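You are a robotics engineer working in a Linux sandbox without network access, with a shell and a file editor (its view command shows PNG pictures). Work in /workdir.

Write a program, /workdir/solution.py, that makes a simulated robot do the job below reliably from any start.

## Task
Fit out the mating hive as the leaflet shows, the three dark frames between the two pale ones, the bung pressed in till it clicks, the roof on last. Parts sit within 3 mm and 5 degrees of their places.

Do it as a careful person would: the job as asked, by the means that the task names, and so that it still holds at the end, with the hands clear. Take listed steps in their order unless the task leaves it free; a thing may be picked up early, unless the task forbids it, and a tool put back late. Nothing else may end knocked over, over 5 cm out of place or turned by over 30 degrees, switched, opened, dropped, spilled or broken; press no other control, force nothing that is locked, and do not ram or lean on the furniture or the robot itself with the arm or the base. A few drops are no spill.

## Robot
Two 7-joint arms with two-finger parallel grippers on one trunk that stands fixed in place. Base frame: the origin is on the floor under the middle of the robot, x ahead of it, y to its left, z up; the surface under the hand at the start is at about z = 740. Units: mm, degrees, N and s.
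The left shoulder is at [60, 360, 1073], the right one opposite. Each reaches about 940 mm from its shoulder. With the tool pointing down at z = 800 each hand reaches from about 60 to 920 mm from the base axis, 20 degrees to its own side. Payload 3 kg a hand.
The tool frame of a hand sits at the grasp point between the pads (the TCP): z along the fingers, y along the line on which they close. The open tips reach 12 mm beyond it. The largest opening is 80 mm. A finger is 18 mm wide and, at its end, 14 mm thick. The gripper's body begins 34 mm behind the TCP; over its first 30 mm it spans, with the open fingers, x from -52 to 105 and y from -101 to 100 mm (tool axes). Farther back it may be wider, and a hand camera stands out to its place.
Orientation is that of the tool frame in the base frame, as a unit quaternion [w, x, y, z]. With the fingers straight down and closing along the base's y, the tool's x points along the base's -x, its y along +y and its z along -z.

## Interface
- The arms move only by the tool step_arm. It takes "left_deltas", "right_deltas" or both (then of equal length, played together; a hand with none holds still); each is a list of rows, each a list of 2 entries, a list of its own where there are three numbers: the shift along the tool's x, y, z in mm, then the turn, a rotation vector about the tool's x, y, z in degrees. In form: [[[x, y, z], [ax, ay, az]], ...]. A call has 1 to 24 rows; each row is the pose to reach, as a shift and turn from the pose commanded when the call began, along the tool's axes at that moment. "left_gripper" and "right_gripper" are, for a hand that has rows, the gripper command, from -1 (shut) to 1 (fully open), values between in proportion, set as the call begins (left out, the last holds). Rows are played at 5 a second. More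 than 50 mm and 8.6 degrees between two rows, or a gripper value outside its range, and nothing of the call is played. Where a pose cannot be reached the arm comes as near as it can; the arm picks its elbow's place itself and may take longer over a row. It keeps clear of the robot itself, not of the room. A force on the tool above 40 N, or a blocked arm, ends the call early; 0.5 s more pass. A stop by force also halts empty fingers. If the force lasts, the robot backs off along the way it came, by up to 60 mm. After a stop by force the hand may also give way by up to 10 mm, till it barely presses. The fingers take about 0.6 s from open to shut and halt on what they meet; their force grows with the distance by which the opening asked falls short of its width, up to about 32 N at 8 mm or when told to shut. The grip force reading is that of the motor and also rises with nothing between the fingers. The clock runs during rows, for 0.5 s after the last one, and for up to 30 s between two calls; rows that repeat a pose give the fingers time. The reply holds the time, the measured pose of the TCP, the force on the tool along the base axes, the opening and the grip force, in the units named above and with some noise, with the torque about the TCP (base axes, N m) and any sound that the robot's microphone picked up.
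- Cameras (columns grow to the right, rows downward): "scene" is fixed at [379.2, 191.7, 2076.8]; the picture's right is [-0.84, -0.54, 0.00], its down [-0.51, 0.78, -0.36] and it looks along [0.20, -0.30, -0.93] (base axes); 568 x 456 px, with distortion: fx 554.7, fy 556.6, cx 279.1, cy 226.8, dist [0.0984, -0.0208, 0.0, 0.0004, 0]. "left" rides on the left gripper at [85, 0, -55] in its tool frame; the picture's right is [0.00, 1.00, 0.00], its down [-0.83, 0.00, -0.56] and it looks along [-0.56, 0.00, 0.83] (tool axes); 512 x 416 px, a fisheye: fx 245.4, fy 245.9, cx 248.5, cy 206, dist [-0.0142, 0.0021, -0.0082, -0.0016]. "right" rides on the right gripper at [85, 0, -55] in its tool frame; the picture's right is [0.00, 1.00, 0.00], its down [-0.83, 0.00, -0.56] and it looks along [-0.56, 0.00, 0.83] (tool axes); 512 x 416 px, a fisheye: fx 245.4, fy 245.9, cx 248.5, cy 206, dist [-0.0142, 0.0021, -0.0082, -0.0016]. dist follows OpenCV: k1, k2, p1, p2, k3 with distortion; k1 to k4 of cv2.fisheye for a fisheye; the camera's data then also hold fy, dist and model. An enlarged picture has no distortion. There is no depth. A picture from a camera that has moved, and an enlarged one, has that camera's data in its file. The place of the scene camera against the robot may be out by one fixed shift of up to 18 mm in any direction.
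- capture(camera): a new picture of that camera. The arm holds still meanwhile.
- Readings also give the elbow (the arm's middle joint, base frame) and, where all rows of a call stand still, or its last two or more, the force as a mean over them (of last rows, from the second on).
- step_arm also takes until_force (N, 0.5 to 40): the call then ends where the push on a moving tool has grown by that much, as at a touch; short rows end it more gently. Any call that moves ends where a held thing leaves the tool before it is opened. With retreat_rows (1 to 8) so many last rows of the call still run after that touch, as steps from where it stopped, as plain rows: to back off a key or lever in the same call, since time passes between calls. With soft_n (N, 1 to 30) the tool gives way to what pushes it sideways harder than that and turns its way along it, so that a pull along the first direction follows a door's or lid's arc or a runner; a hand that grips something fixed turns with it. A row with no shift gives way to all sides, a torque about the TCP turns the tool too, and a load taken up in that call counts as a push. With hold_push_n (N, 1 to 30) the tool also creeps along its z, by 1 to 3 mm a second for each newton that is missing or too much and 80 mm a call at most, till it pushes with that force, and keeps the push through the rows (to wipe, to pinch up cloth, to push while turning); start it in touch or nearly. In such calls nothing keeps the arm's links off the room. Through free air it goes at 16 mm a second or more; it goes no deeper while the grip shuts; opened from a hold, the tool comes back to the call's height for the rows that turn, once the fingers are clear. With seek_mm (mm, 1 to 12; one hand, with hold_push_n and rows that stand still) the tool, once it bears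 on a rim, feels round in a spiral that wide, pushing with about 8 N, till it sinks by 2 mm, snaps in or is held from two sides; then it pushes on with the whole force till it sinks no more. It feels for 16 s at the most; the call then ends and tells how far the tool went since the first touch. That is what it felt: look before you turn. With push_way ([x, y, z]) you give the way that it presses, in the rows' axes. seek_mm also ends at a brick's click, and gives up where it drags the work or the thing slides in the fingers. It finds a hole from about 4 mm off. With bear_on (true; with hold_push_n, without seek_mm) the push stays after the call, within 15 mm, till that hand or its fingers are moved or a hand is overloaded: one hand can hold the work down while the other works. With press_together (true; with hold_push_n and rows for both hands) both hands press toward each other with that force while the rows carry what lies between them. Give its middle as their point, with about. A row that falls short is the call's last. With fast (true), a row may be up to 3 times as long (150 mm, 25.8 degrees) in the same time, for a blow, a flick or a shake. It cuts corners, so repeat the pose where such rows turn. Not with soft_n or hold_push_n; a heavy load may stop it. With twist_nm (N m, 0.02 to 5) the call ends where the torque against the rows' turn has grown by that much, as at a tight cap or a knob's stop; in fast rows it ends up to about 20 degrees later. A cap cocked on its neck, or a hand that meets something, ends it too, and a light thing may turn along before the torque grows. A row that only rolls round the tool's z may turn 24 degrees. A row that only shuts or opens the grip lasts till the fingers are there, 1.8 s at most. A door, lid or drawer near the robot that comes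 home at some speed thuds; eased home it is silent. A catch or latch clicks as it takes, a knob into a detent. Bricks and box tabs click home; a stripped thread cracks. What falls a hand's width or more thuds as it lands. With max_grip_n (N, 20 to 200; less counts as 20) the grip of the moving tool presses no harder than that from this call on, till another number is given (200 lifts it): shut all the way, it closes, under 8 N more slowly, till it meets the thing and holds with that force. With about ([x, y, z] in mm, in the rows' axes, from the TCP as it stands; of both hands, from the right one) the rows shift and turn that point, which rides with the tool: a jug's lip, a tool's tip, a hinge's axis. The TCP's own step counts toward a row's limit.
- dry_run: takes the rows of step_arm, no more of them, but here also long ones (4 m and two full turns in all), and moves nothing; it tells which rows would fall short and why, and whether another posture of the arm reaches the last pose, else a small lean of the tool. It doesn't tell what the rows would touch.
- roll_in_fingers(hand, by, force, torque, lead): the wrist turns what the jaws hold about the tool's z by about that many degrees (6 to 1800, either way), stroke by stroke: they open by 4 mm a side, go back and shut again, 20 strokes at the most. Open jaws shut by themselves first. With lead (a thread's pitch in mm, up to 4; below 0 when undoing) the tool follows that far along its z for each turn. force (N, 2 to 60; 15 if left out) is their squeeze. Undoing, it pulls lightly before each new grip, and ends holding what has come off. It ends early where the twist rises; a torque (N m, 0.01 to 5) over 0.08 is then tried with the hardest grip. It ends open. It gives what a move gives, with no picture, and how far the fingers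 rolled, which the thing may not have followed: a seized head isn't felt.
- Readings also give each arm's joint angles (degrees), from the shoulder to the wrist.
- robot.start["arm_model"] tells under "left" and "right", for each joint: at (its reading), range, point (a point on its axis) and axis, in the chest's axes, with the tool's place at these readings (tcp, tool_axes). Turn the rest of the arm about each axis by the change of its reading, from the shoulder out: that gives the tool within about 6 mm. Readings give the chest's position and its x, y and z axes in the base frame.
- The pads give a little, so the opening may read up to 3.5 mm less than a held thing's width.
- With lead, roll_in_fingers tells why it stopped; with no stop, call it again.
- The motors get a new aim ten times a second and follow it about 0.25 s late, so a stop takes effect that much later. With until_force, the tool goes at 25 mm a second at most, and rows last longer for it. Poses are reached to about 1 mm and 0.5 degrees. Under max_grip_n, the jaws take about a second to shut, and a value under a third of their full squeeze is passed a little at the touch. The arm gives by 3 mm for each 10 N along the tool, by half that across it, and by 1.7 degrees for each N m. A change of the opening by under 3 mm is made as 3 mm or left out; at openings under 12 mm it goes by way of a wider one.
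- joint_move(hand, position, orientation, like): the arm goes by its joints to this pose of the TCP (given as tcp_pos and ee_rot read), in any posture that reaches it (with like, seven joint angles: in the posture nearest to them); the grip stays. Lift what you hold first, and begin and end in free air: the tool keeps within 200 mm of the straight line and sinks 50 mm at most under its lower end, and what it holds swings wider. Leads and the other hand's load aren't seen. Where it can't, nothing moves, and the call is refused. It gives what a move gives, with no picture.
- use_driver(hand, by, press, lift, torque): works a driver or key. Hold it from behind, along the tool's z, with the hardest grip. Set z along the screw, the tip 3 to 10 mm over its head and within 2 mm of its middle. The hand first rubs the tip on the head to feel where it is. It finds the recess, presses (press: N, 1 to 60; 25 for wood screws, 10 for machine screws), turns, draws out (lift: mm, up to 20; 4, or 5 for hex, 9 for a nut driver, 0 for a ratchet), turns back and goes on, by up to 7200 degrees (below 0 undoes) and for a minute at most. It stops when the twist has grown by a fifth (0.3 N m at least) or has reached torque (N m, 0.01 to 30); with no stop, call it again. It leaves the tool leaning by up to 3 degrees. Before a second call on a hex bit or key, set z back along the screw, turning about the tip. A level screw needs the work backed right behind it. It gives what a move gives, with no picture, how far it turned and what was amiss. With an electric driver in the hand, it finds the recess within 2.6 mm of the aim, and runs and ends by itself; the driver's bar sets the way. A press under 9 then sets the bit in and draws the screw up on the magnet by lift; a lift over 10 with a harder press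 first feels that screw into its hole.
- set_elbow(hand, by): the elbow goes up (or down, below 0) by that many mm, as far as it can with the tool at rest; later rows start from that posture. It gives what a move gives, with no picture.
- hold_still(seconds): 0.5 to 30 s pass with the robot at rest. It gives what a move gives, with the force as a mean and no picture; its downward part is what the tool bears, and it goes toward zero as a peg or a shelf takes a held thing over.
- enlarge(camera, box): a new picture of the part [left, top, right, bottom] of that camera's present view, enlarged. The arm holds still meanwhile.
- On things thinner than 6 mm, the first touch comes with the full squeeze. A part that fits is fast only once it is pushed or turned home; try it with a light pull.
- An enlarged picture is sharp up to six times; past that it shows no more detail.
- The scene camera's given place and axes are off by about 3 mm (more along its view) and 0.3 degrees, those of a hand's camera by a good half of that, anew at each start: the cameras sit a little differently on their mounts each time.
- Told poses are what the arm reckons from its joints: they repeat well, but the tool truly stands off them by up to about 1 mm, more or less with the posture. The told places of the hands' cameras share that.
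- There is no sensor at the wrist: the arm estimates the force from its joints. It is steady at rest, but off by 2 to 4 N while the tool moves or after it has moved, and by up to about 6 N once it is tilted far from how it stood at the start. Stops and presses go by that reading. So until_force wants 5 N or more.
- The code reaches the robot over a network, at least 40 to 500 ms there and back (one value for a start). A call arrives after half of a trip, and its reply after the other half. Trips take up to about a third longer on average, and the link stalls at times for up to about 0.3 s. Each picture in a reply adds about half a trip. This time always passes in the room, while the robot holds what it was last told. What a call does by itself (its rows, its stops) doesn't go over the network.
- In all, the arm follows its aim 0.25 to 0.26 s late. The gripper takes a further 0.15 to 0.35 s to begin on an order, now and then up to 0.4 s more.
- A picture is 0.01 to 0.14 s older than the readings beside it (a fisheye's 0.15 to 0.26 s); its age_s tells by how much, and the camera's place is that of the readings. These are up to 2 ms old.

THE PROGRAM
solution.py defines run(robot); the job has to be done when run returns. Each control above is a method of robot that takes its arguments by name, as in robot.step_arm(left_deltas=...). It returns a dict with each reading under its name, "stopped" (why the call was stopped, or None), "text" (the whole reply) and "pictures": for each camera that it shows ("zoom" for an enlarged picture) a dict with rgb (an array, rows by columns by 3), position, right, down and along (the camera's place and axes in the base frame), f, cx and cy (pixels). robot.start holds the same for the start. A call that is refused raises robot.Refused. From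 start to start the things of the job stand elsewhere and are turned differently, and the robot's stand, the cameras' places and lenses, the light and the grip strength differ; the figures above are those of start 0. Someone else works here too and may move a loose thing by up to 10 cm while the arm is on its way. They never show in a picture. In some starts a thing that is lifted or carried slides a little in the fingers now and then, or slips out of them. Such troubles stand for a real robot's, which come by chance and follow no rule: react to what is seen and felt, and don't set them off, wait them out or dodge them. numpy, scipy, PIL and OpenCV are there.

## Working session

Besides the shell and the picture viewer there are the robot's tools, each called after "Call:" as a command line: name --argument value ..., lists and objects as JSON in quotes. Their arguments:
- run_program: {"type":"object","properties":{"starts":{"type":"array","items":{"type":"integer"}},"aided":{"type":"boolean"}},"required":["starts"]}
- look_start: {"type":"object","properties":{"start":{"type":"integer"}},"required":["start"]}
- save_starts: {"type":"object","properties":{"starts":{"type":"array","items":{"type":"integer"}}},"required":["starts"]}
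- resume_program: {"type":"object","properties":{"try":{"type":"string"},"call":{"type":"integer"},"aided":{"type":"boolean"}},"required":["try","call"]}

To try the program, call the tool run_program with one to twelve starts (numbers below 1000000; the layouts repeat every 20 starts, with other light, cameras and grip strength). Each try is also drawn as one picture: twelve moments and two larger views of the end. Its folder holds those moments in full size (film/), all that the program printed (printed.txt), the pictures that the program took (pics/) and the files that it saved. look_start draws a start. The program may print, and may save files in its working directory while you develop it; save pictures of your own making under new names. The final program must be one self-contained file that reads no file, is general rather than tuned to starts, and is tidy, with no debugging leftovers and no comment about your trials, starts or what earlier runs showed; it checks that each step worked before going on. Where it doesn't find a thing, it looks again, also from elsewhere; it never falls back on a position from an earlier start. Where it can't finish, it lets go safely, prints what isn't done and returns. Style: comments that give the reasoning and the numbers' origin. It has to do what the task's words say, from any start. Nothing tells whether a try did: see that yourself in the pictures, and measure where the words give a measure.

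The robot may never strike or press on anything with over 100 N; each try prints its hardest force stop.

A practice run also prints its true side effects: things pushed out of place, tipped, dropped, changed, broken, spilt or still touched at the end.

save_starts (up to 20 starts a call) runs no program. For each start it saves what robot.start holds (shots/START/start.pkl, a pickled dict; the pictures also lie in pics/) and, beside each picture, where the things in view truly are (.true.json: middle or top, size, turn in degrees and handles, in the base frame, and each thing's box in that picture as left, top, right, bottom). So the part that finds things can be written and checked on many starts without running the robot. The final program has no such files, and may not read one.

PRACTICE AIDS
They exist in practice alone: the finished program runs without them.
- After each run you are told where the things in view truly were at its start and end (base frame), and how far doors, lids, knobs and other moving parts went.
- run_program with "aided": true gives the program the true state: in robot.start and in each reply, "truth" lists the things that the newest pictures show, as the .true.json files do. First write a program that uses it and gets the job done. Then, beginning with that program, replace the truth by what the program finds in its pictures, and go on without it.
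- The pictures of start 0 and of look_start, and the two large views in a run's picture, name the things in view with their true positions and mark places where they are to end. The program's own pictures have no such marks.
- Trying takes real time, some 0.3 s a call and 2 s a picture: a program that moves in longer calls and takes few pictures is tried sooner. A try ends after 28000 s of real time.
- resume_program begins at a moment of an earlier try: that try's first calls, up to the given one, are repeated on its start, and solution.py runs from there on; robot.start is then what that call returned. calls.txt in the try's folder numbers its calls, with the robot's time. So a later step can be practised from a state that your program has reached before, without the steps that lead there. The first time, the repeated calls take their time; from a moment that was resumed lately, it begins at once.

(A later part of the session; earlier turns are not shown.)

```bash
cd /workdir; cp -r src src_v4; wc -l src/*.py; cat src/a_geometry.py src/b_shapes.py
```

```text
  167 src/a_geometry.py
  211 src/b_shapes.py
  263 src/c_vision.py
  203 src/d_hand.py
  271 src/e_scene.py
  156 src/f_plan.py
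  343 src/g_job.py
 1614 total
import collections
import contextlib
import copy
import functools
import itertools

import cv2
import numpy as np
from scipy.ndimage import gaussian_filter
from scipy.spatial.transform import Rotation

TABLE = 740.0  # height of the bench, as the robot's description gives it
WALL = 665.0  # the least y of the wall on the left, as the scene camera shows it
UP = np.array([0.0, 0.0, 1.0])


class Trouble(Exception):
    """A step did not go as planned, and is tried again. A part that has to be sought may follow the words."""


class Stuck(Exception):
    """The job can't be finished."""


# ---------------------------------------------------------------- geometry
# A pose is a 4 x 4 matrix. A box is the matrix that maps the cube [-1, 1]^3 onto it.

def motion(six):
    """Pose(s) from a shift (mm) and a rotation vector (degrees)."""
    six = np.asarray(six, float)
    out = np.zeros(six.shape[:-1] + (4, 4))
    out[..., :3, :3] = Rotation.from_rotvec(six[..., 3:], degrees=True).as_matrix()
    out[..., :3, 3], out[..., 3, 3] = six[..., :3], 1
    return out


def six_of(pose):
    return np.r_[pose[:3, 3], Rotation.from_matrix(pose[:3, :3]).as_rotvec(degrees=True)]


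def at(x=0.0, y=0.0, z=0.0, yaw=0.0):
    return motion([x, y, z, 0, 0, yaw])


def roll(angle):
    return motion([0, 0, 0, angle, 0, 0])


def pitch(angle):
    return motion([0, 0, 0, 0, angle, 0])


def tilt(pose):
    """Degrees by which a pose's z axis is off the upright."""
    return np.degrees(np.arccos(np.clip(pose[2, 2], -1, 1)))


def heading(pose):
    return np.degrees(np.arctan2(-pose[0, 1], pose[1, 1]))


def inv(pose):
    return np.linalg.inv(pose)


def apply(pose, points):
    return points @ np.swapaxes(pose[..., :3, :3], -1, -2) + pose[..., None, :3, 3]


def around(pivot, six):
    """The motion(s) `six`, made about the pivot's origin and axes."""
    return pivot @ motion(six) @ inv(pivot)


def apart(a, b):
    """Distance (mm) and angle (degrees) between two poses."""
    six = six_of(inv(a) @ b)
    return np.linalg.norm(six[:3]), np.linalg.norm(six[3:])


def box(xs, ys, zs):
    """A box from its spans along the axes; a single number h stands for -h to h."""
    spans = np.array([s if np.ndim(s) else (-s, s) for s in (xs, ys, zs)], float)
    return at(*spans.mean(1)) @ np.diag(np.r_[np.ptp(spans, axis=1) / 2, 1])


def grown(boxes, by):
    out = np.array(boxes).reshape(-1, 4, 4)
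    out[:, :3, :3] *= 1 + by / np.linalg.norm(out[:, :3, :3], axis=1, keepdims=True)
    return out


def gap(some, others, far=10.0):
    """Least clearance between two sets of boxes (separating axes), up to `far`; below 0 they overlap."""
    between = some[:, None, :3, 3] - others[None, :, :3, 3]
    extent = np.abs(some[:, None, :3, :3]).sum(3) + np.abs(others[None, :, :3, :3]).sum(3)
    i, j = np.nonzero((np.abs(between) - extent).max(2) < far)
    a, b = some[i, :3, :3].swapaxes(1, 2), others[j, :3, :3].swapaxes(1, 2)
    axes = np.concatenate([a, b, np.cross(a[:, :, None], b[:, None]).reshape(-1, 9, 3)], 1)
    lengths = np.linalg.norm(axes, axis=2)
    axes = (axes / np.maximum(lengths, 1e-6)[..., None]).swapaxes(1, 2)
    room = np.abs(between[i, j, None] @ axes).sum(1) - np.abs(a @ axes).sum(1) - np.abs(b @ axes).sum(1)
    return np.where(lengths > 1e-6, room, -np.inf).max(1).min(initial=far)


def first_hit(starts, ways, boxes):
    """How many times its way each ray goes till it is in one of the boxes; inf if it never is."""
    to_cube = inv(boxes)
    start, way = apply(to_cube, starts), ways @ to_cube[:, :3, :3].swapaxes(1, 2)
    way[np.abs(way) < 1e-9] = 1e-9
    a, b = (-1 - start) / way, (1 - start) / way
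    enter, leave = np.maximum(np.minimum(a, b).max(2), 0), np.maximum(a, b).min(2)
    return np.where(leave > enter, enter, np.inf).min(0, initial=np.inf)


def ground(point, boxes):
    """The height of the highest of the boxes on the upright line through the point."""
    return point[2] + 300 - first_hit(point[None] + 300 * UP, -UP[None], boxes)[0]


CORNERS = np.array(list(itertools.product((-1.0, 1.0), repeat=3)))


def loop(points):
    return [(points[i - 1], points[i]) for i in range(len(points))]


def rectangle(hx, hy, z):
    return loop([(-hx, -hy, z), (hx, -hy, z), (hx, hy, z), (-hx, hy, z)])


def circle(radius, z):
    return loop([(radius * np.cos(a), radius * np.sin(a), z) for a in np.arange(48) * np.pi / 24])


def box_edges(*boxes):
    pairs = [(i, j) for i in range(8) for j in range(i) if np.abs(CORNERS[i] - CORNERS[j]).sum() == 2]
    return [(c[i], c[j]) for c in apply(np.array(boxes), CORNERS) for i, j in pairs]


def lattice(spans, counts):
    axes = [np.linspace(-s, s, n) if n > 1 else [0.0] for s, n in zip(spans, counts)]
    return np.stack(np.meshgrid(*axes, indexing='ij'), -1).reshape(-1, len(axes))


def patches(boxes, size):
    """The boxes' faces cut into patches: their middles, and their normals times their areas."""
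    points, areas = [], []
    for one, axis, side in itertools.product(boxes, np.eye(3), (-1, 1)):
        sides = 2 * np.linalg.norm(one[:3, :3], axis=0)
        counts = np.where(axis, 1, np.ceil(sides / size)).astype(int)
        points.append(apply(one, lattice(1 - 1 / counts, counts) + side * axis))
        areas += [2 * side * one[:3, :3] @ axis * sides.prod() / (sides @ axis) ** 2 / counts.prod()] * counts.prod()
    return np.concatenate(points), np.array(areas)


def along(edges, spacing):
    """Evenly spread points on the edges, the step from each to the next, and its edge's number."""
    points, steps, numbers = [], [], []
    for k, (a, b) in enumerate(np.array(edges, float)):
        n = max(1, round(np.linalg.norm(b - a) / spacing))
        points.append(a + (np.arange(n)[:, None] + 0.5) / n * (b - a))
        steps.append(np.tile((b - a) / n, (n, 1)))
        numbers += [k] * n
    return np.concatenate(points), np.concatenate(steps), np.array(numbers)


# ---------------------------------------------------------------- the kit
# Sizes were measured in enlarged pictures from several sides. Each origin is the middle of
# the thing's underside, with z up as it stands in the finished hive.

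class Shape:
    """edges: what a picture shows of it. boxes: its bulk. tint: log(R/G), log(B/G) and log
    brightness against the picture's median, then their spreads. face: lines on a surface of
    that tint; border: lines just beside that surface. turns: yaws under which it is the same.
    holds: where to take it as it stands; spares: where else, once it has fallen. rests: rolls
    at which it can be put down on the bench. mouth: its height over its seat when it meets the
    narrow place that it has to enter. plain: whether it is of one colour all over."""

    lies = (0, 90, 180)

    def __init__(self, name, edges, boxes, tint=None, face=(), border=(), turns=(0, 180), holds=(), spares=(),
                 rests=(0,), mouth=0.0, plain=True, screens=None, hull=None):
        self.name, self.boxes, self.tint, self.plain = name, np.array(boxes), tint, plain
        self.turns, self.holds, self.spares, self.rests, self.mouth = turns, holds, spares, rests, mouth
        self.screens = grown(screens or boxes, 0.3)
        self.sampled = along(edges, 0.5)
        self.corners = apply(self.boxes, CORNERS).reshape(-1, 3)
        self.radius = np.linalg.norm(self.corners[:, :2], axis=1).max()
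        self.height = self.corners[:, 2].max()
        self.skin = patches(hull or boxes, self.radius / 5)
        self.middle = at(z=(self.skin[0][:, 2].min() + self.height) / 2)
        if tint:
            self.face, self.border = (along(lines, self.radius / 16)[0] for lines in (face, border))

    def contour(self, eye):
        return self.sampled

    def lying(self, angle):
        """Its pose on the bench at that roll, with its middle over the origin."""
        pose = roll(angle) @ inv(self.middle)
        return at(z=TABLE - apply(pose, self.corners)[:, 2].min()) @ pose

    def comes_to(self, angle):
        """The roll at which it comes to rest when it is let go at that one."""
        return min(self.lies, key=lambda rest: abs(rest - angle))

    def loaded(self, boxes):
        """The same shape, partly hidden by what has been put into it."""
        other = copy.copy(self)
        other.boxes = np.concatenate([self.boxes, *boxes])
        return other


class Knob(Shape):
    """The bung's head is a drum with rounded edges, so its outline depends on the view."""
    drum, fillet, half, stem = 15.9, 1.1, 7.5, 11.3
    rimmed = False  # the near face's rim shows a tilt well, but is too blunt an edge for fine work
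    lies = (0, 48, 90, 180)  # on its stem, on the rims of stem and head, on its side, on its top

    def contour(self, eye):
        ways, middle = np.array(circle(1, 0))[:, 0, :2], self.middle[2, 3]
        slope = np.arctan2(self.drum - ways @ eye[:2], abs(eye[2] - middle))  # of the surface's normal
        radius = self.drum + self.fillet * (np.cos(slope) - 1)
        z = middle + np.sign(eye[2] - middle) * ((self.half - self.fillet) * np.sign(slope) + self.fillet * np.sin(slope))
        rim = circle(self.drum - 0.6, middle + np.sign(eye[2] - middle) * (self.half - 0.3)) * self.rimmed
        stem = circle(self.stem, 0) if eye[2] < 0 else []
        points, steps, numbers = along(loop(np.c_[ways * radius[:, None], z]) + rim + stem, 0.25)
        return points, steps, numbers // 4


class Hold:
    """A rib to pinch. pose: the middle of its top, with x along the rib and z out of it. Then its
    thickness, the openings with which to come over it and to leave it, and how deep the fingertips
    go. slides, leans and rolls are the choices of Grip; swing is the depth of the roll's axis."""

    def __init__(self, pose, width, opening, release, depth, slides=(0,), leans=range(-45, 46, 5), rolls=(0,),
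                 swing=0.0, cost=0.0):
        self.pose, self.width, self.opening, self.release = pose, width, opening, release
        self.depth, self.swing, self.cost = depth, swing, cost
        self.choices = list(itertools.product((0, 180), leans, slides, np.arange(depth, min(depth - 1, 7), -3), rolls))


def both(*numbers):
    return [0] + [sign * n for n in numbers for sign in (-1, 1)]


def leaning_hold(pose, width):
    """A plate that leans is taken with the tool more upright than itself; the jaws then right it."""
    return Hold(pose, width, width + 10, width + 6, 16, both(25, 50), both(15, 30, 45), both(10, 20, 30, 40), 50, cost=10)


ANY_LEAN = both(15, 30, 37, 45, 52, 60)
FLOOR, LEDGE, RIM, ROOF_SEAT = 20.0, 143.0, 150.0, 138.0  # heights in the hive body
NOTCHES, SLOT = [-99.0 + 34.0 * k for k in range(5)], 60.5  # along its x; +x is the feeder's end
FRAME_TOP = at(z=110, yaw=90)
# Beside an end notch there are only 11 and 13 mm for a 14 mm finger. There a frame is held by
# its top 6 mm and let go with its lugs in the notch and the fingertips just over the ledge.
FINGERTIP_HOLD, FINGERTIP_GAP = Hold(FRAME_TOP, 16, 21, 21, 6, cost=25), 8.0


def hive_shape():
    cx, cy = 118.15, 56.15  # half sizes of the cavity
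    landing = box((-89.5, 9.5), (-98, -74), (5, 15))  # the walls stand on 5 mm feet
    edges = rectangle(136, 74, RIM) + rectangle(127.2, 68.2, RIM) + rectangle(cx, cy, FLOOR)
    edges += rectangle(136, 74, 5) + [(a, b) for a, b in box_edges(landing) if a[2] == b[2] == 15]
    boxes = [box(136, 74, (0, FLOOR)), landing]
    cuts = [(x - 8.85, x + 8.85, 67.15) for x in NOTCHES] + [(SLOT - 3.25, SLOT + 3.25, 61.15)]
    teeth = np.reshape([-cx] + [x for cut in cuts for x in cut[:2]] + [cx], (-1, 2))
    for s in (-1, 1):
        edges += [((s * cx, -cy, LEDGE), (s * cx, cy, LEDGE))]
        edges += [((x, s * 74, 5), (x, s * 74, RIM)) for x in (-136, 136)]
        edges += [((a, s * cy, LEDGE), (b, s * cy, LEDGE)) for a, b in teeth]
        edges += [((x, s * cy, LEDGE), (x, s * cut[2], LEDGE)) for cut in cuts for x in cut[:2]]
        edges += [((x, s * cy, LEDGE), (x, s * cy, FLOOR)) for x in cuts[-1][:2]]
        boxes += [box(136, (s * 68.2, s * 74), (0, RIM)), box((s * cx, s * 136), 74, (0, LEDGE)),
                  box((s * 127.2, s * 136), 74, (0, RIM))]
    # What lies in the notches shows, so the notched walls hide nothing above 138.
    walls, low_walls = ([box(136, (s * cy, s * 74), (0, top)) for s in (-1, 1)] for top in (LEDGE, 138))
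    return Shape('hive body', edges, boxes + walls, (-0.33, 0.07, 0.35, 0.15, 0.08, 0.25), rectangle(131.5, 71, RIM),
                 rectangle(143, 81, RIM) + rectangle(108, 46, RIM), turns=(0,), plain=False, screens=boxes + low_walls)


def frame_shape(name, tint):
    boxes = [box(7.85, 65.7, (100.2, 109.8)), box(7.85, 52, (0, 100))]
    face = [((x, -63, 110), (x, 63, 110)) for x in (-4, 4)]
    border = rectangle(14, 72, 110) + [((-6, y, 110), (6, y, 110)) for y in (-70, -73, 70, 73)]
    # The body's long edges lie in the holder or in shade, so they are left out.
    edges = box_edges(boxes[0]) + [(a, b) for a, b in box_edges(boxes[1]) if a[1] == b[1]]
    holds = [Hold(FRAME_TOP, 16, 26, 20, 16, both(20)), Hold(FRAME_TOP, 16, 20, 20, 13, cost=8)]
    spares = [FINGERTIP_HOLD, leaning_hold(FRAME_TOP, 16), leaning_hold(roll(180) @ at(yaw=90), 16)]
    spares += [Hold(at(0, s * 65.7, 105) @ roll(-90 * s), 9.6, 22, 20, 12, both(8), ANY_LEAN, cost=20) for s in (-1, 1)]
    # On end it stands on a lug and on a corner of its body.
    return Shape(name, edges, boxes, tint, face, border, holds=holds, spares=spares, rests=(0, 82.2), mouth=12)


def excluder_shape():
    boxes, top = [box(2.5, 60, (0, 121))], at(z=121, yaw=90)
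    return Shape('queen excluder', box_edges(*boxes), boxes, (0.7, -0.17, 0.05, 0.15, 0.08, 0.25),
                 [((0, -58, 121), (0, 58, 121))], rectangle(8, 66, 121),
                 holds=[Hold(top, 5, 18, 13, 17, both(20))], spares=[leaning_hold(top, 5)], rests=(), mouth=LEDGE - FLOOR)


def feeder_shape():
    x, y, top = 23.7, 52.7, 117.6  # 48 x 106 x 118, less the rounding of its edges
    edges = box_edges(box(x, y, (0.3, top))) + rectangle(21.5, 50.6, top)
    edges += [((-21.5, side, top), (21.5, side, top)) for side in (-2.8, 2.8)]
    boxes = [box(x, y, (0.3, top - 30)), box(x, 2.5, (0.3, top))]
    for s in (-1, 1):
        boxes += [box((s * 21.5, s * x), y, (0.3, top)), box(x, (s * 50.6, s * y), (0.3, top))]
    face = rectangle(22.7, 51.7, top) + [((-20, 0, top), (20, 0, top))]
    holds = [Hold(at(z=top), 5, 24, 16, 17), Hold(at(z=top, yaw=90), 48, 66, 62, 22, both(20), cost=10)]
    spares = [Hold(at(z=top), 5, 24, 16, 17, both(7, 14), ANY_LEAN, both(10, 20), 10, cost=15)]
    spares += [Hold(at(z=top / 2) @ roll(angle) @ at(z=half, yaw=90), 48, 68, 62, 25, both(35), ANY_LEAN, both(15), 20, cost=10)
               for angle, half in ((0, top / 2), (90, y), (180, top / 2), (270, y))]
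    return Shape('feeder', edges, boxes, (-0.35, -0.5, 0.25, 0.18, 0.15, 0.35), face, rectangle(30, 59, top),
                 holds=holds, spares=spares, rests=(0, 90), mouth=LEDGE - FLOOR, hull=[box(x, y, (0, top))])


def board_shape():
    boxes = [box(126, 67, (0, 7))] + [box((x - 5.6, x + 5.6), 44.8, (7, 22.8)) for x in (-50, 50)]
    return Shape('crown board', box_edges(*boxes) + circle(12.4, 7), boxes,
                 (0.18, -0.36, 0.45, 0.06, 0.07, 0.22), rectangle(120, 61, 7), rectangle(134, 75, 7),
                 holds=[Hold(at(x, 0, 23, 90), 11.5, 30, 22, 13) for x in (-50, 50)], mouth=RIM - LEDGE)


def bung_shape():
    boxes = [at(yaw=a) @ box(11, 11, (6, 21)) for a in (0, 30, 60)] + [box(7.8, 7.8, (0, 6))]
    holds, under = ([Hold(side @ at(yaw=a), 31, 48, 40, 12, leans=leans) for a in range(0, 180, 30)]
                    for side, leans in ((at(z=21), range(-45, 46, 5)), (at(z=6) @ roll(180), ANY_LEAN)))
    # Let go at 20 degrees it rocks upright, and at 105 onto its side.
    return Knob('bung', circle(16, 21), boxes, (0.5, -0.55, 0.4, 0.12, 0.2, 0.3), circle(10, 21), circle(24, 21),
                turns=range(0, 360, 30), holds=holds, spares=under, rests=(0, 20, 90, 105, 180), mouth=6,
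                hull=[box(14, 14, (6, 21))])


def roof_shape():
    boxes = [box(145.6, 83.7, (0.2, 34)), box(146.2, 84.4, (34, 40.1)), box(39.3, 8.6, (41.7, 65))]
    edges = [(a, b) for a, b in box_edges(boxes[0]) if min(a[2], b[2]) < 1] + box_edges(*boxes[1:])
    return Shape('roof', edges, boxes, (0.0, 0.0, 0.5, 0.08, 0.08, 0.25), rectangle(140, 78, 40),
                 rectangle(154, 92, 40), mouth=RIM - ROOF_SEAT, plain=False,
                 holds=[Hold(at(z=66), 18, 38, 28, 20, both(15), rolls=both(5, 10), swing=8)])


def leaflet_shape():
    """A card that leans back by 30 degrees; it is only an obstacle."""
    card = at(0, -96, 0) @ motion([0, 0, 0, -30, 0, 0]) @ at(z=152) @ motion([0, 0, 0, 90, 0, 0])
    lines = [apply(card, np.array(rectangle(210 + m, 152 + m, 0))) for m in (0, -8, 10)]
    return Shape('leaflet', lines[0], [card @ box(210, 152, (-2, 0))], (0.07, -0.08, 0.55, 0.07, 0.07, 0.3),
                 lines[1], lines[2], turns=(0,), plain=False)


def finger_shape():
    """The outlines of the two dark pads at the full opening, in the tool's frame."""
    edges = []
    for s in (-1, 1):
        edges += [((9, s * 49.5, 8.4), (9, s * 49.5, -4.6)), ((8, s * 48, -5.6), (-7, s * 48, -5.6))]
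    return Shape('fingers', edges, [box(20, 100, (-100, -40))], plain=False)


HIVE, EXCLUDER, FEEDER, BOARD = hive_shape(), excluder_shape(), feeder_shape(), board_shape()
PALE = frame_shape('pale frame', (0.18, -0.36, 0.6, 0.07, 0.09, 0.25))
DARK = frame_shape('dark frame', (0.36, -0.34, -0.03, 0.07, 0.09, 0.3))
BUNG, ROOF, LEAFLET, FINGERS = bung_shape(), roof_shape(), leaflet_shape(), finger_shape()
RACK = Shape('frame holder', rectangle(129, 70, 24), [box(129, 70, (0, 24))])
RACKED, RACK_FLOOR = (EXCLUDER, PALE, DARK), 10.0  # what comes in the holder, and how high it stands there


def hand_boxes(opening):
    """The hand's bulk in the tool's frame: camera (2), rear block, wrist, body (2), fingers (6)."""
    boxes = [box((28, 115), 15, (-83, -56)), box((78, 115), 15, (-83, -50)), box((-52, -28), 25, (-83, -46)),
             box(48, 48, (-200, -100)), box(31, 101, (-100, -42)), box(21, 101, (-100, -34))]
    for s in (-1, 1):
        for z0, z1, thick in ((-6, 12, 14.3), (-14, -6, 20), (-34, -14, 27)):
            boxes.append(box(9, (s * opening / 2, s * (opening / 2 + thick)), (z0, z1)))
    return np.array(boxes)
```

```bash
cd /workdir; cat src/c_vision.py src/d_hand.py
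```

```text
# ---------------------------------------------------------------- seeing

GAMMA = 2.2  # of ordinary sRGB pictures
BENCH_HUE = (0.19, -0.25)  # log(R/G) and log(B/G) of the bench under the light for which the tints are given


def pick_up(image, uv):
    """Interpolated values of an image at a 2-d array of places; zero outside it."""
    return cv2.remap(image, np.asarray(uv, np.float32), None, cv2.INTER_LINEAR)


class View:
    """An enlarged (pinhole) picture, in which shapes are found by tint and fitted by their edges."""

    def __init__(self, picture, camera, cast, hands):
        self.eye, self.axes, self.hands = camera[:3, 3], camera[:3, :3].T, hands
        self.f, self.centre = picture['f'], np.array([picture['cx'], picture['cy']])
        self.light = cv2.GaussianBlur(picture['rgb'].astype(np.float32) ** GAMMA, (0, 0), 0.7)
        self.image = self.light ** (1 / GAMMA)
        self.size = np.array(self.image.shape[1::-1])
        # Edge direction as a doubled angle, so that clutter of all directions cancels. It
        # grows only slowly with the contrast: faint edges count too, but strong ones win.
        gx, gy = (cv2.Sobel(self.image, -1, a, 1 - a, scale=1 / 8) for a in (1, 0))
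        xx, yy, xy = (gx * gx).sum(2), (gy * gy).sum(2), (gx * gy).sum(2)
        self.grain = np.dstack([xx - yy, 2 * xy]) / (xx + yy + 40)[..., None] ** 0.8
        log = np.log(self.image + 5)
        green = log[..., 1]
        self.colour = np.dstack([log[..., 0] - green - cast[0], log[..., 2] - green - cast[1], green - np.median(green)])

    def balance(self):
        """Takes out the camera's colour cast, which shows on the bare strip of bench next to the robot."""
        uv = self.project(lattice((125, 650, 0), (26, 131, 1)) + (375, -50, TABLE))
        cast = np.median(pick_up(self.colour, uv[None, self.inside(uv, 1)])[0, :, :2], axis=0) - BENCH_HUE
        self.colour[..., :2] -= cast
        return cast

    def project(self, points):
        local = (points - self.eye) @ self.axes.T
        return self.f * local[..., :2] / np.maximum(local[..., 2:], 1.0) + self.centre

    def inside(self, uv, margin):
        return ((uv > margin) & (uv < self.size - 1 - margin)).all(-1)

    def outline(self, shape, pose, blockers, count):
        """Up to `count` visible points of the shape's edges, evenly spread in the picture:
        their places on the shape, their normals in the picture, their spacing and the visible
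        length of the edge that each is on (pixels)."""
        local, steps, edge = shape.contour(apply(inv(pose), self.eye[None])[0])
        points = apply(pose, local)
        uv = self.project(points)
        step = self.project(apply(pose, local + steps)) - uv
        length = np.linalg.norm(step, axis=1) * self.inside(uv, 5)
        spacing = max(2.5, length.sum() / count)
        i = np.flatnonzero(np.diff(np.cumsum(length) // spacing, prepend=0))
        if len(i):
            screens = np.concatenate([pose @ grown(shape.boxes, -0.02), blockers])
            i = i[first_hit(points[i], self.eye - points[i], screens) > 1]
        lengths = spacing * np.bincount(edge[i])[edge[i]]
        return local[i], step[i, ::-1] * [1, -1] / length[i, None], spacing, lengths

    def search(self, shape, pose, pivot, spans, blockers):
        """The pose on a grid of motions (+-spans about the pivot) that best lies on edges."""
        points, normals, _, lengths = self.outline(shape, pose, blockers, 400)
        if len(points) < 12:
            return pose
        # A thin part's short ends must have about as much say as its long sides.
        direction = np.c_[normals[:, 0] ** 2 - normals[:, 1] ** 2, 2 * normals.prod(1)] / (lengths + 20)[:, None]
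        here = apply(pose, points)
        moved = self.project(apply(around(pivot, np.eye(6)), here)) - self.project(here)
        # How many pixels the edges move across themselves over each span decides its steps.
        pixels = np.asarray(spans) * np.percentile(np.abs((moved * normals).sum(2)), 97, axis=1)
        stride = 1.5
        while np.prod(2 * np.ceil(pixels / stride) + 1) > 4000:
            stride *= 1.15
        counts = 2 * np.ceil(pixels / stride).astype(int) + 1
        poses = around(pivot, lattice(spans, counts)) @ pose
        grain = cv2.GaussianBlur(self.grain * self.beside(shape)[..., None], (0, 0), stride / 2.5)
        best = poses[np.einsum('pnk,nk->p', pick_up(grain, self.project(apply(poses, points))), direction).argmax()]
        if stride > 2.5:
            return self.search(shape, best, pivot, 3 * np.asarray(spans) / counts, blockers)
        return best

    def edges_near(self, shape, uv, normals, reach):
        """For each point, the offset (in normals) of a near, strong edge; nan if there is none."""
        s = np.arange(-reach - 1, reach + 1.1, 0.5)
        line = uv[:, None] + normals[:, None] * s[:, None]
        tangent = normals[:, None, ::-1] * [1, -1]
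        # The lens blurs light, not grey levels; in those a bright thing would look too large.
        profile = sum(pick_up(self.light, line + k * tangent) for k in (-1.5, 0, 1.5)) / 3
        profile /= GAMMA * (profile.mean(1, keepdims=True) + 100) ** (1 - 1 / GAMMA)
        slope = np.linalg.norm(profile[:, 2:] - profile[:, :-2], axis=2)
        a, b, c = slope[:, :-2], slope[:, 1:-1], slope[:, 2:]
        offset = s[2:-2] + 0.25 * (a - c) / np.minimum(a - 2 * b + c, -1e-6)
        merit = (((b >= a) & (b > c) & (b > 4)) * np.sqrt(b) * np.exp(-(s[2:-2] / reach) ** 2)
                 * pick_up(self.beside(shape), line[:, 2:-2]))
        rows, best = np.arange(len(uv)), merit.argmax(1)
        return np.where(merit[rows, best] > 0, offset[rows, best], np.nan)

    def misfit(self, shape, pose, pivot, blockers, reach):
        """For each point of the outline: the offset of the edge found near it, how motions about
        the pivot change that, the point's normal, its spacing and how far it is to be trusted."""
        points, normals, spacing, lengths = self.outline(shape, pose, blockers, 900)
        here = apply(pose, points)
        uv = self.project(here)
        # The unit of doubt: a pixel of blur, and 0.35 mm for the shape's rounded edges.
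        unit = np.minimum(np.hypot(1, 0.35 * self.f / np.linalg.norm(here - self.eye, axis=1)), 2)[:, None]
        offset = self.edges_near(shape, uv, normals * unit, reach) if len(uv) else lengths
        moved = self.project(apply(around(pivot, 0.01 * np.eye(6)), here)) - uv
        trust = spacing / (2 + 0.04 * lengths)  # however long an edge is, it may be 0.2 units off
        return offset, 100 * (moved * normals / unit).sum(2).T, normals, np.full(len(uv), spacing), trust

    @functools.lru_cache(maxsize=8)
    def tinted(self, shape, slack=(1, 1, 1)):
        """How much each pixel has of the shape's tint, from 0 to 1."""
        misfit = (((self.colour - shape.tint[:3]) / shape.tint[3:] / slack) ** 2).sum(2)
        return np.exp(-0.5 * misfit).astype(np.float32)

    def beside(self, shape):
        """Where a shape's edges can be: one of a single colour has that hue on one side of each."""
        if not shape.plain:
            return np.ones(self.image.shape[:2], np.float32)
        return cv2.dilate(np.clip(2 * self.tinted(shape, (2.5, 2.5, np.inf)) - 0.3, 0, 1), np.ones((5, 5)))

    def tint_score(self, shape, poses):
        """The tint on the shape's face less that beside it, for each of a stack of poses."""
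        face, border = (pick_up(self.tinted(shape), self.project(apply(poses, p))).mean(1)
                        for p in (shape.face, shape.border))
        return face - 0.6 * border

    def candidates(self, shape, floor, count):
        """Where the shape's tint suggests that it stands upright, at the given height."""
        cell = 3.0
        xs, ys = np.arange(150, 1150, cell), np.arange(-900, 700, cell)  # the bench
        level = np.full((len(ys), len(xs)), floor + shape.face[:, 2].mean())
        flat = pick_up(self.tinted(shape), self.project(np.dstack([*np.meshgrid(xs, ys), level])))
        best, best_yaw = np.full(flat.shape, -1.0, np.float32), np.zeros(flat.shape)
        n = int(np.linalg.norm(shape.border[:, :2], axis=1).max() / cell) + 2
        for yaw in np.arange(0, 360 / max(len(shape.turns), 2), max(3, 240 / shape.radius)):
            kernel = np.zeros((2 * n + 1, 2 * n + 1), np.float32)
            for points, weight in ((shape.face, 1.0), (shape.border, -0.6)):
                i = np.rint(apply(at(yaw=yaw), points)[:, :2] / cell).astype(int) + n
                np.add.at(kernel, (i[:, 1], i[:, 0]), weight / len(points))
            score = cv2.filter2D(flat, -1, kernel, borderType=cv2.BORDER_CONSTANT)
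            best_yaw[score > best] = yaw
            best = np.maximum(best, score)
        peaks = np.argwhere((best == cv2.dilate(best, np.ones((9, 9)))) & (best > max(0.08, 0.4 * best.max())))
        peaks = sorted(map(tuple, peaks), key=lambda p: -best[p])[:count]
        return [at(xs[column], ys[row], floor, best_yaw[row, column]) for row, column in peaks]

    def find(self, shape, floor, blockers, count):
        """Sightings of the shape anywhere on the bench, as (merit, pose)."""
        sightings = []
        span = 2 + shape.radius / 25  # how far off the tint alone may put it
        for pose in self.candidates(shape, floor, count):
            for turn in (0,) if 180 in shape.turns else (0, 180):
                guess = pose @ at(yaw=turn)
                pivot = at(*apply(guess, shape.corners).mean(0))
                spans = (span, span, 0, 0, 0, 0 if isinstance(shape, Knob) else 3)
                fitted, support, evidence = refine([(self, blockers)], shape, self.search(shape, guess, pivot, spans, blockers),
                                                   guess, pivot, (8, 8, 1, 0.3, 0.3, 8))
                tint = self.tint_score(shape, fitted[None])[0]
                if support > 0.35 and tint > 0.12 and evidence > 0:
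                    sightings.append((tint * support * np.sqrt(evidence), fitted))
        return sightings


def refine(sights, shape, pose, expected, pivot, sigmas):
    """Robust least squares on the edges in one or more (view, blockers), drawn to the expected
    pose by `sigmas` (about the pivot). Returns the pose, the share of edges found for the
    direction that has the fewest, and the length of edge found less that missed (pixels)."""
    weights = np.asarray(sigmas, float) ** -2
    for reach in (4, 3, 2, 2, 2):
        misfits = [view.misfit(shape, pose, pivot, blockers, reach) for view, blockers in sights]
        offset, slopes, normals, spacing, trust = map(np.concatenate, zip(*misfits))
        if len(offset) < 12:
            return pose, 0.0, 0.0
        seen, error = ~np.isnan(offset), np.nan_to_num(offset)
        off = six_of(inv(pivot) @ pose @ inv(expected) @ pivot)
        step = np.zeros(6)
        for _ in range(3):
            w = seen * trust / (1 + ((error - slopes @ step) / (0.25 * reach)) ** 2)
            step = np.linalg.solve(slopes.T * w @ slopes + np.diag(weights), slopes.T * w @ error - weights * off)
        pose = around(pivot, step) @ pose
    good = seen & (np.abs(error - slopes @ step) < 1.1)
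    across = (normals @ [[1, 0.7, 0, -0.7], [0, 0.7, 1, 0.7]]) ** 4
    return pose, ((good @ across + 0.5) / (across.sum(0) + 2)).min(), spacing @ np.where(good, 1, -0.7)


def stain(hue, shape):
    """From 0 to 1: whether a hue differs from the bench's in the way that the shape's does.
    Shade makes a hue deeper or paler but hardly changes that way, so it holds on every face."""
    own = complex(*np.subtract(shape.tint[:2], BENCH_HUE))
    ratio = (hue[..., 0] - BENCH_HUE[0] + 1j * (hue[..., 1] - BENCH_HUE[1])) / own
    return np.clip(4 * ratio.real - 1.5, 0, 1) * np.clip(4 - 6 * np.abs(np.angle(ratio)), 0, 1)


class Silhouette:
    """Where a view shows a shape's hue that the things known to be like it don't account for."""

    def __init__(self, view, shape, blockers, alike):
        self.view, size = view, tuple(view.size)
        uv = np.dstack(np.meshgrid(*(np.arange(1.5, n, 4) for n in size)))
        rays = np.dstack([(uv - view.centre) / view.f, np.ones(uv.shape[:2])]) @ view.axes
        depth, like = (first_hit(view.eye[None], rays.reshape(-1, 3), boxes).reshape(uv.shape[:2]).clip(0, 1e4)
                       for boxes in (blockers, grown(alike, 3)))
        self.depth, like = (cv2.resize(m.astype(np.float32), size, interpolation=cv2.INTER_NEAREST) for m in (depth, like))
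        vote = 2 * stain(view.colour, shape) - 1
        self.vote = cv2.GaussianBlur(np.where(like < 1e4, np.minimum(vote, 0), vote).astype(np.float32), (0, 0), 1)

    def votes(self, points):
        """For a 2-d array of points: +1 where the shape shows, -1 where it can't be, 0 if hidden."""
        uv = self.view.project(points)
        depth = (points - self.view.eye) @ self.view.axes[2]
        return pick_up(self.vote, uv) * (depth < pick_up(self.depth, uv) + 6)

    def cover(self, shape, poses):
        """The sum of the votes over the outline that the shape has at each pose (pixels)."""
        points, areas = shape.skin
        ways = apply(inv(poses), self.view.eye[None]) - points
        facing = np.maximum((ways * areas).sum(2), 0) / np.linalg.norm(ways, axis=2) ** 3
        return self.view.f ** 2 * (self.votes(apply(poses, points)) * facing).sum(1)


def blob(silhouettes, shape, near, taboo):
    """A list with the middle of the biggest lump of space that has the shape's hue in all the pictures."""
    grid = (lattice((402, 402, 100), (135, 135, 21)) + (*near[:2], TABLE + 106)).reshape(-1, 21, 3)
    votes = np.array([s.votes(grid) for s in silhouettes])
    filled = (votes.min(0) > -0.3) & (votes.sum(0) > 1.3)
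    filled[filled] = first_hit(grid[filled], 0 * grid[filled], taboo) > 0
    mass = gaussian_filter(filled.reshape(135, 135, 21).astype(float), shape.radius / np.array([15, 15, 25]), mode='constant')
    return [grid.reshape(-1, 3)[mass.argmax()]] if filled.sum() > 3 else []


def turned_over(shape, pose):
    """The four poses with about the same silhouette; y and z are a part's two long sides."""
    return [pose @ around(shape.middle, (0, 0, 0, angle, 0, 0)) for angle in (0, 90, 180, 270)]


def tumble(silhouettes, shape, middle, count=5):
    """The best poses, at any tilt, to fill the silhouettes: random ones climb in ever smaller
    steps, and the worst drop out."""
    random, to_foot = np.random.default_rng(0), inv(shape.middle)

    def merit(poses):
        poses[:, 2, 3] += np.maximum(TABLE - apply(poses @ to_foot, shape.corners)[..., 2].min(1), 0)
        return sum(s.cover(shape, poses @ to_foot) for s in silhouettes)

    poses = at(*middle) @ motion(np.c_[np.zeros((600, 3)), Rotation.random(600, random).as_rotvec(degrees=True)])
    merits = merit(poses)
    for size in np.geomspace(14, 1, 90):
        steps = random.normal(0, size, (len(poses), 6)) * (random.random((len(poses), 6)) < 0.4)
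        tried = poses @ motion(steps * np.repeat([shape.radius / 70, 1], 3))
        tried_merits = merit(tried)
        poses[tried_merits > merits], merits = tried[tried_merits > merits], np.maximum(merits, tried_merits)
        keep = np.argsort(-merits)[:max(40, int(0.95 * len(poses)))]
        poses, merits = poses[keep], merits[keep]
    best = []
    for pose in poses:
        if all(np.abs(pose[:3, :3].T @ other[:3, :3]).max(0).min() < 0.985 or apart(pose, other)[0] > 8 for other in best):
            best.append(pose)
    return [pose @ to_foot for pose in best[:count]]


# ---------------------------------------------------------------- a hand

GUARD = 8.0  # N: over the 2 to 4 N by which the force reads wrong while the tool moves
DOWN = pitch(180)


class Hand:
    """pose: the tool as measured. aim: the tool as last commanded, which rows refer to."""

    def __init__(self, robot, side):
        start = robot.start
        self.robot, self.side, self.sign = robot, side, 1 if side == 'left' else -1
        self.other, self.held, self.grip, self.clicks = None, None, None, 0
        self.read(start)
        self.aim = self.pose
        self.shoulder = np.array(start['chest position']) + start['arm_model'][side]['point'][1]
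        self.lens = start['pictures'][side]
        camera = at(*self.lens['position'])
        camera[:3, :3] = np.transpose([self.lens[k] for k in ('right', 'down', 'along')])
        self.mount, self.cast = inv(self.pose) @ camera, np.zeros(2, np.float32)

    def call(self, control, **arguments):
        try:
            return getattr(self.robot, control)(**arguments)
        except self.robot.Refused as refusal:
            raise Trouble(f'{control} was refused: {refusal}') from refusal

    def read(self, reply):
        w, x, y, z = reply[self.side + '_ee_rot']
        self.pose = at(*reply[self.side + '_tcp_pos'])
        self.pose[:3, :3] = Rotation.from_quat([x, y, z, w]).as_matrix()
        self.width, self.joints = reply[self.side + '_grip_width'], reply[self.side + '_joint angles']
        self.clicks += 'snap' in reply['text'] or 'click' in reply['text']

    # ------------------------------------------------------------ reach

    def bearing(self, pose):
        x, y = pose[:2, 3] - self.shoulder[:2]
        return np.degrees(np.arctan2(y, x))

    def twist(self, pose):
        """About how far the last joint stands from the middle of its range (+-164 degrees)."""
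        return (heading(pose) - self.bearing(pose) + 45 * self.sign + 180) % 360 - 180

    def wrist(self, pose):
        """By the arm's model the wrist lies 207 mm behind the tool and 88 mm to the shoulder's side."""
        behind = pose[:3, 3] - 207 * pose[:3, 2]
        way = self.shoulder - behind
        way -= way @ pose[:3, 2] * pose[:3, 2]
        return behind + 88 * way / np.linalg.norm(way)

    def span(self, pose):
        return np.linalg.norm(self.wrist(pose) - self.shoulder)

    def slack(self, pose):
        """Millimetres of reach to spare; the span can be 212 to 719 mm, and a margin is kept."""
        span = self.span(pose)
        return min(705 - span, span - 260, 3 * (159 - abs(self.twist(pose))))

    def nearer(self, pose, by):
        """The pose drawn level toward the shoulder, though no nearer to it than 450 mm."""
        way = self.shoulder[:2] - pose[:2, 3]
        distance = np.linalg.norm(way)
        return at(*(way / distance * np.clip(min(by, distance - 450), 0, None))) @ pose

    def reachable(self, pose):
        return self.nearer(pose, self.span(pose) - 708)

    def between(self, a, b, step):
        """Rows from a to b that turn the way that keeps the last joint in its range."""
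        ha, hb = (self.twist(p) + self.bearing(p) - 45 * self.sign for p in (a, b))
        tilt_a, tilt_b = (inv(at(*p[:3, 3], h)) @ p for p, h in ((a, ha), (b, hb)))
        tip, shift = six_of(inv(tilt_a) @ tilt_b), b[:3, 3] - a[:3, 3]
        turn = abs(hb - ha) + np.linalg.norm(tip)
        n = int(max(np.linalg.norm(shift) / step, turn / min(8, step / 3))) + 1
        return [at(*(a[:3, 3] + t * shift), ha + t * (hb - ha)) @ tilt_a @ motion(t * tip)
                for t in np.arange(1, n + 1) / n]

    def route(self, goals, step):
        return [self.reachable(p) for a, b in zip([self.aim, *goals], goals) for p in self.between(a, b, step)]

    def rows(self, poses):
        return {self.side + '_deltas': [six_of(inv(self.aim) @ p).reshape(2, 3).tolist() for p in poses]}

    def can_go(self, *goals):
        """Asks the robot; slack() knows nothing of the joints that limit a far leaning tool."""
        legs = [self.between(a, b, 35) for a, b in zip([self.aim, *goals], goals)]
        poses = [self.reachable(leg[i]) for leg in legs for i in np.linspace(0, len(leg) - 1, 24 // len(legs)).astype(int)]
        return 'fall short' not in self.call('dry_run', **self.rows(poses))['text']

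    # ------------------------------------------------------------ moving

    def play(self, poses, opening=None, **options):
        """Runs the rows; True if something stopped them."""
        if opening is not None:
            options[self.side + '_gripper'] = opening / 40 - 1
        for i in range(0, len(poses), 20):  # 20 rows turn by less than half a circle
            reply = self.call('step_arm', **self.rows(poses[i:i + 20]), **options)
            self.read(reply)
            self.aim = self.pose if reply['stopped'] else poses[i:i + 20][-1]
            if self.held and self.width < 0.4 * self.grip.hold.width:
                raise Trouble(f'the {self.let_go().shape.name} slipped out of the fingers')
            if reply['stopped']:
                return True
        return False

    def move(self, *goals, step=35.0, opening=None, **options):
        """Goes through the goals and rests there; anything in the way is a Trouble."""
        poses = self.route(goals, step)
        if self.play(poses + poses[-1:], opening, **options):
            raise Trouble(f'the {self.side} hand met something')
        if np.any(np.greater(apart(self.pose, self.aim), (10, 4))):
            raise Trouble(f'the {self.side} hand fell short')

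    def sweep(self, *goals, opening):
        """A long move. Near the shoulder the upper arm bends back, and if the first joint is still
        turned inward from earlier work, the left elbow swings out to the wall: there the hand goes
        by stages, and the elbow is raised after each."""
        poses, done = self.route(goals, 35), 0
        for i in range(len(poses) % 3, len(poses), 3):
            if self.side == 'left' and self.joints[0] > 20 and np.linalg.norm(poses[i][:2, 3] - self.shoulder[:2]) < 450:
                self.move(*poses[done:i + 1], opening=opening)
                self.read(self.call('set_elbow', hand=self.side, by=300))
                done = i + 1
        self.move(*poses[done:], opening=opening)

    def unwind(self):
        """A far leaning grip can leave the upper arm or the forearm rolled right over. Straight
        rows would then swing the elbow out into the wall, so the arm goes back by its joints."""
        if max(abs(self.joints[2]), abs(self.joints[4])) > 85:
            self.move(at(z=max(0.0, TABLE + 400 - self.aim[2, 3])) @ self.aim)
            goal = self.reachable(at(*self.aim[:2, 3], TABLE + 400) @ DOWN)
            with contextlib.suppress(Trouble):  # if it is refused, rows have to do
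                self.read(self.call('joint_move', hand=self.side, position=goal[:3, 3].tolist(),
                                    orientation=[0, 0, 1, 0], like=[0, -15, 0, 120, 0, 70, 0]))
                self.aim = self.pose

    def push(self, shift, step, force=GUARD):
        """A straight move that ends at a touch; True if it did."""
        return self.play(self.between(self.aim, at(*shift) @ self.aim, step), until_force=force)

    def ease(self, point, goal, offsets):
        """Brings a frame that rides with the tool toward the goal, by way of the given offsets.
        Friction leaves the tool some tenths of a millimetre off its aim, so each step makes up for
        the mean of what the earlier ones lacked. The wrist sticks within 0.3 degrees and jumps if
        it is urged, so small angles are left as they are."""
        before = offsets[0]
        for count, offset in enumerate(offsets, 1):
            error = six_of(inv(self.pose @ point) @ at(*before) @ goal)
            error *= np.r_[1 / count, 1 / count, 1, (np.abs(error[3:]) > (0.5, 0.5, 0.2)) / count]
            self.move(at(*(offset - before)) @ self.aim @ around(point, error), step=4, until_force=GUARD)
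            before = offset

    def open(self, opening):
        self.play([self.aim], opening)

    def let_go(self):
        part, self.held = self.held, None
        part.attach(None)
        return part

    def withdraw(self):
        """Back along the fingers, slowly while they are still beside what they held."""
        self.move(self.aim @ at(z=-20), step=7)
        self.move(self.aim @ at(z=-50))

    # ------------------------------------------------------------ its camera

    def look(self, points=None, window=(-1.05, -1.0, 1.05, 0.8)):
        """A picture of as much of the points as lies in the window (tangents of the angles off
        the camera's axis); the default is all that the lens takes in beside the hand's body."""
        low, high = np.reshape(window, (2, 2))
        if points is not None:
            local = apply(inv(self.pose @ self.mount), points)
            xy = local[:, :2] / np.maximum(local[:, 2:], 1.0)
            low, high = np.clip([xy.min(0) - 0.07, xy.max(0) + 0.07], low, high)
        # The enlargement is the square round the box, so a flat box names its middle row.
        half = max(0.25, (high - low).max() / 2)
        ends = (low + high) / 2 + [[-half, 0], [half, 0]]
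        r = np.linalg.norm(ends, axis=1, keepdims=True)
        (left, a), (right, b) = [self.lens['cx'], self.lens['cy']] + self.lens['f'] * ends * np.arctan(r) / r
        area = [int(left), int((a + b) / 2) - 2, int(right), int((a + b) / 2) + 2]
        picture = self.call('enlarge', camera=self.side, box=area)['pictures']['zoom']
        fingers = grown(hand_boxes(self.width)[4:], 0.5)
        hands = np.concatenate([self.pose @ fingers, self.other.pose @ hand_boxes(self.other.width)])
        return View(picture, self.pose @ self.mount, self.cast, hands)

    def calibrate(self):
        """Two pictures of the bench, far and near, which also serve to learn the camera. It sits a
        few millimetres off its told place; the open fingers show how."""
        far = self.look(window=(-0.72, -0.4, 0.72, 0.8))
        clear = self.pose @ FINGERS.boxes
        found = far.search(FINGERS, self.pose, self.pose, (5, 5, 5, 0, 0, 0), clear)
        found, support, _ = refine([(far, clear)], FINGERS, found, self.pose, self.pose, (5, 5, 5, 0.01, 0.01, 0.01))
        if support > 0.5:
            self.mount = at(*(inv(found) @ self.pose)[:3, 3]) @ self.mount
        near = self.look(window=(-0.85, -1.0, 0.85, 0.45))
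        cast = near.balance()
        self.cast = self.cast + cast
        far.colour[..., :2] -= cast
        return far, near
```

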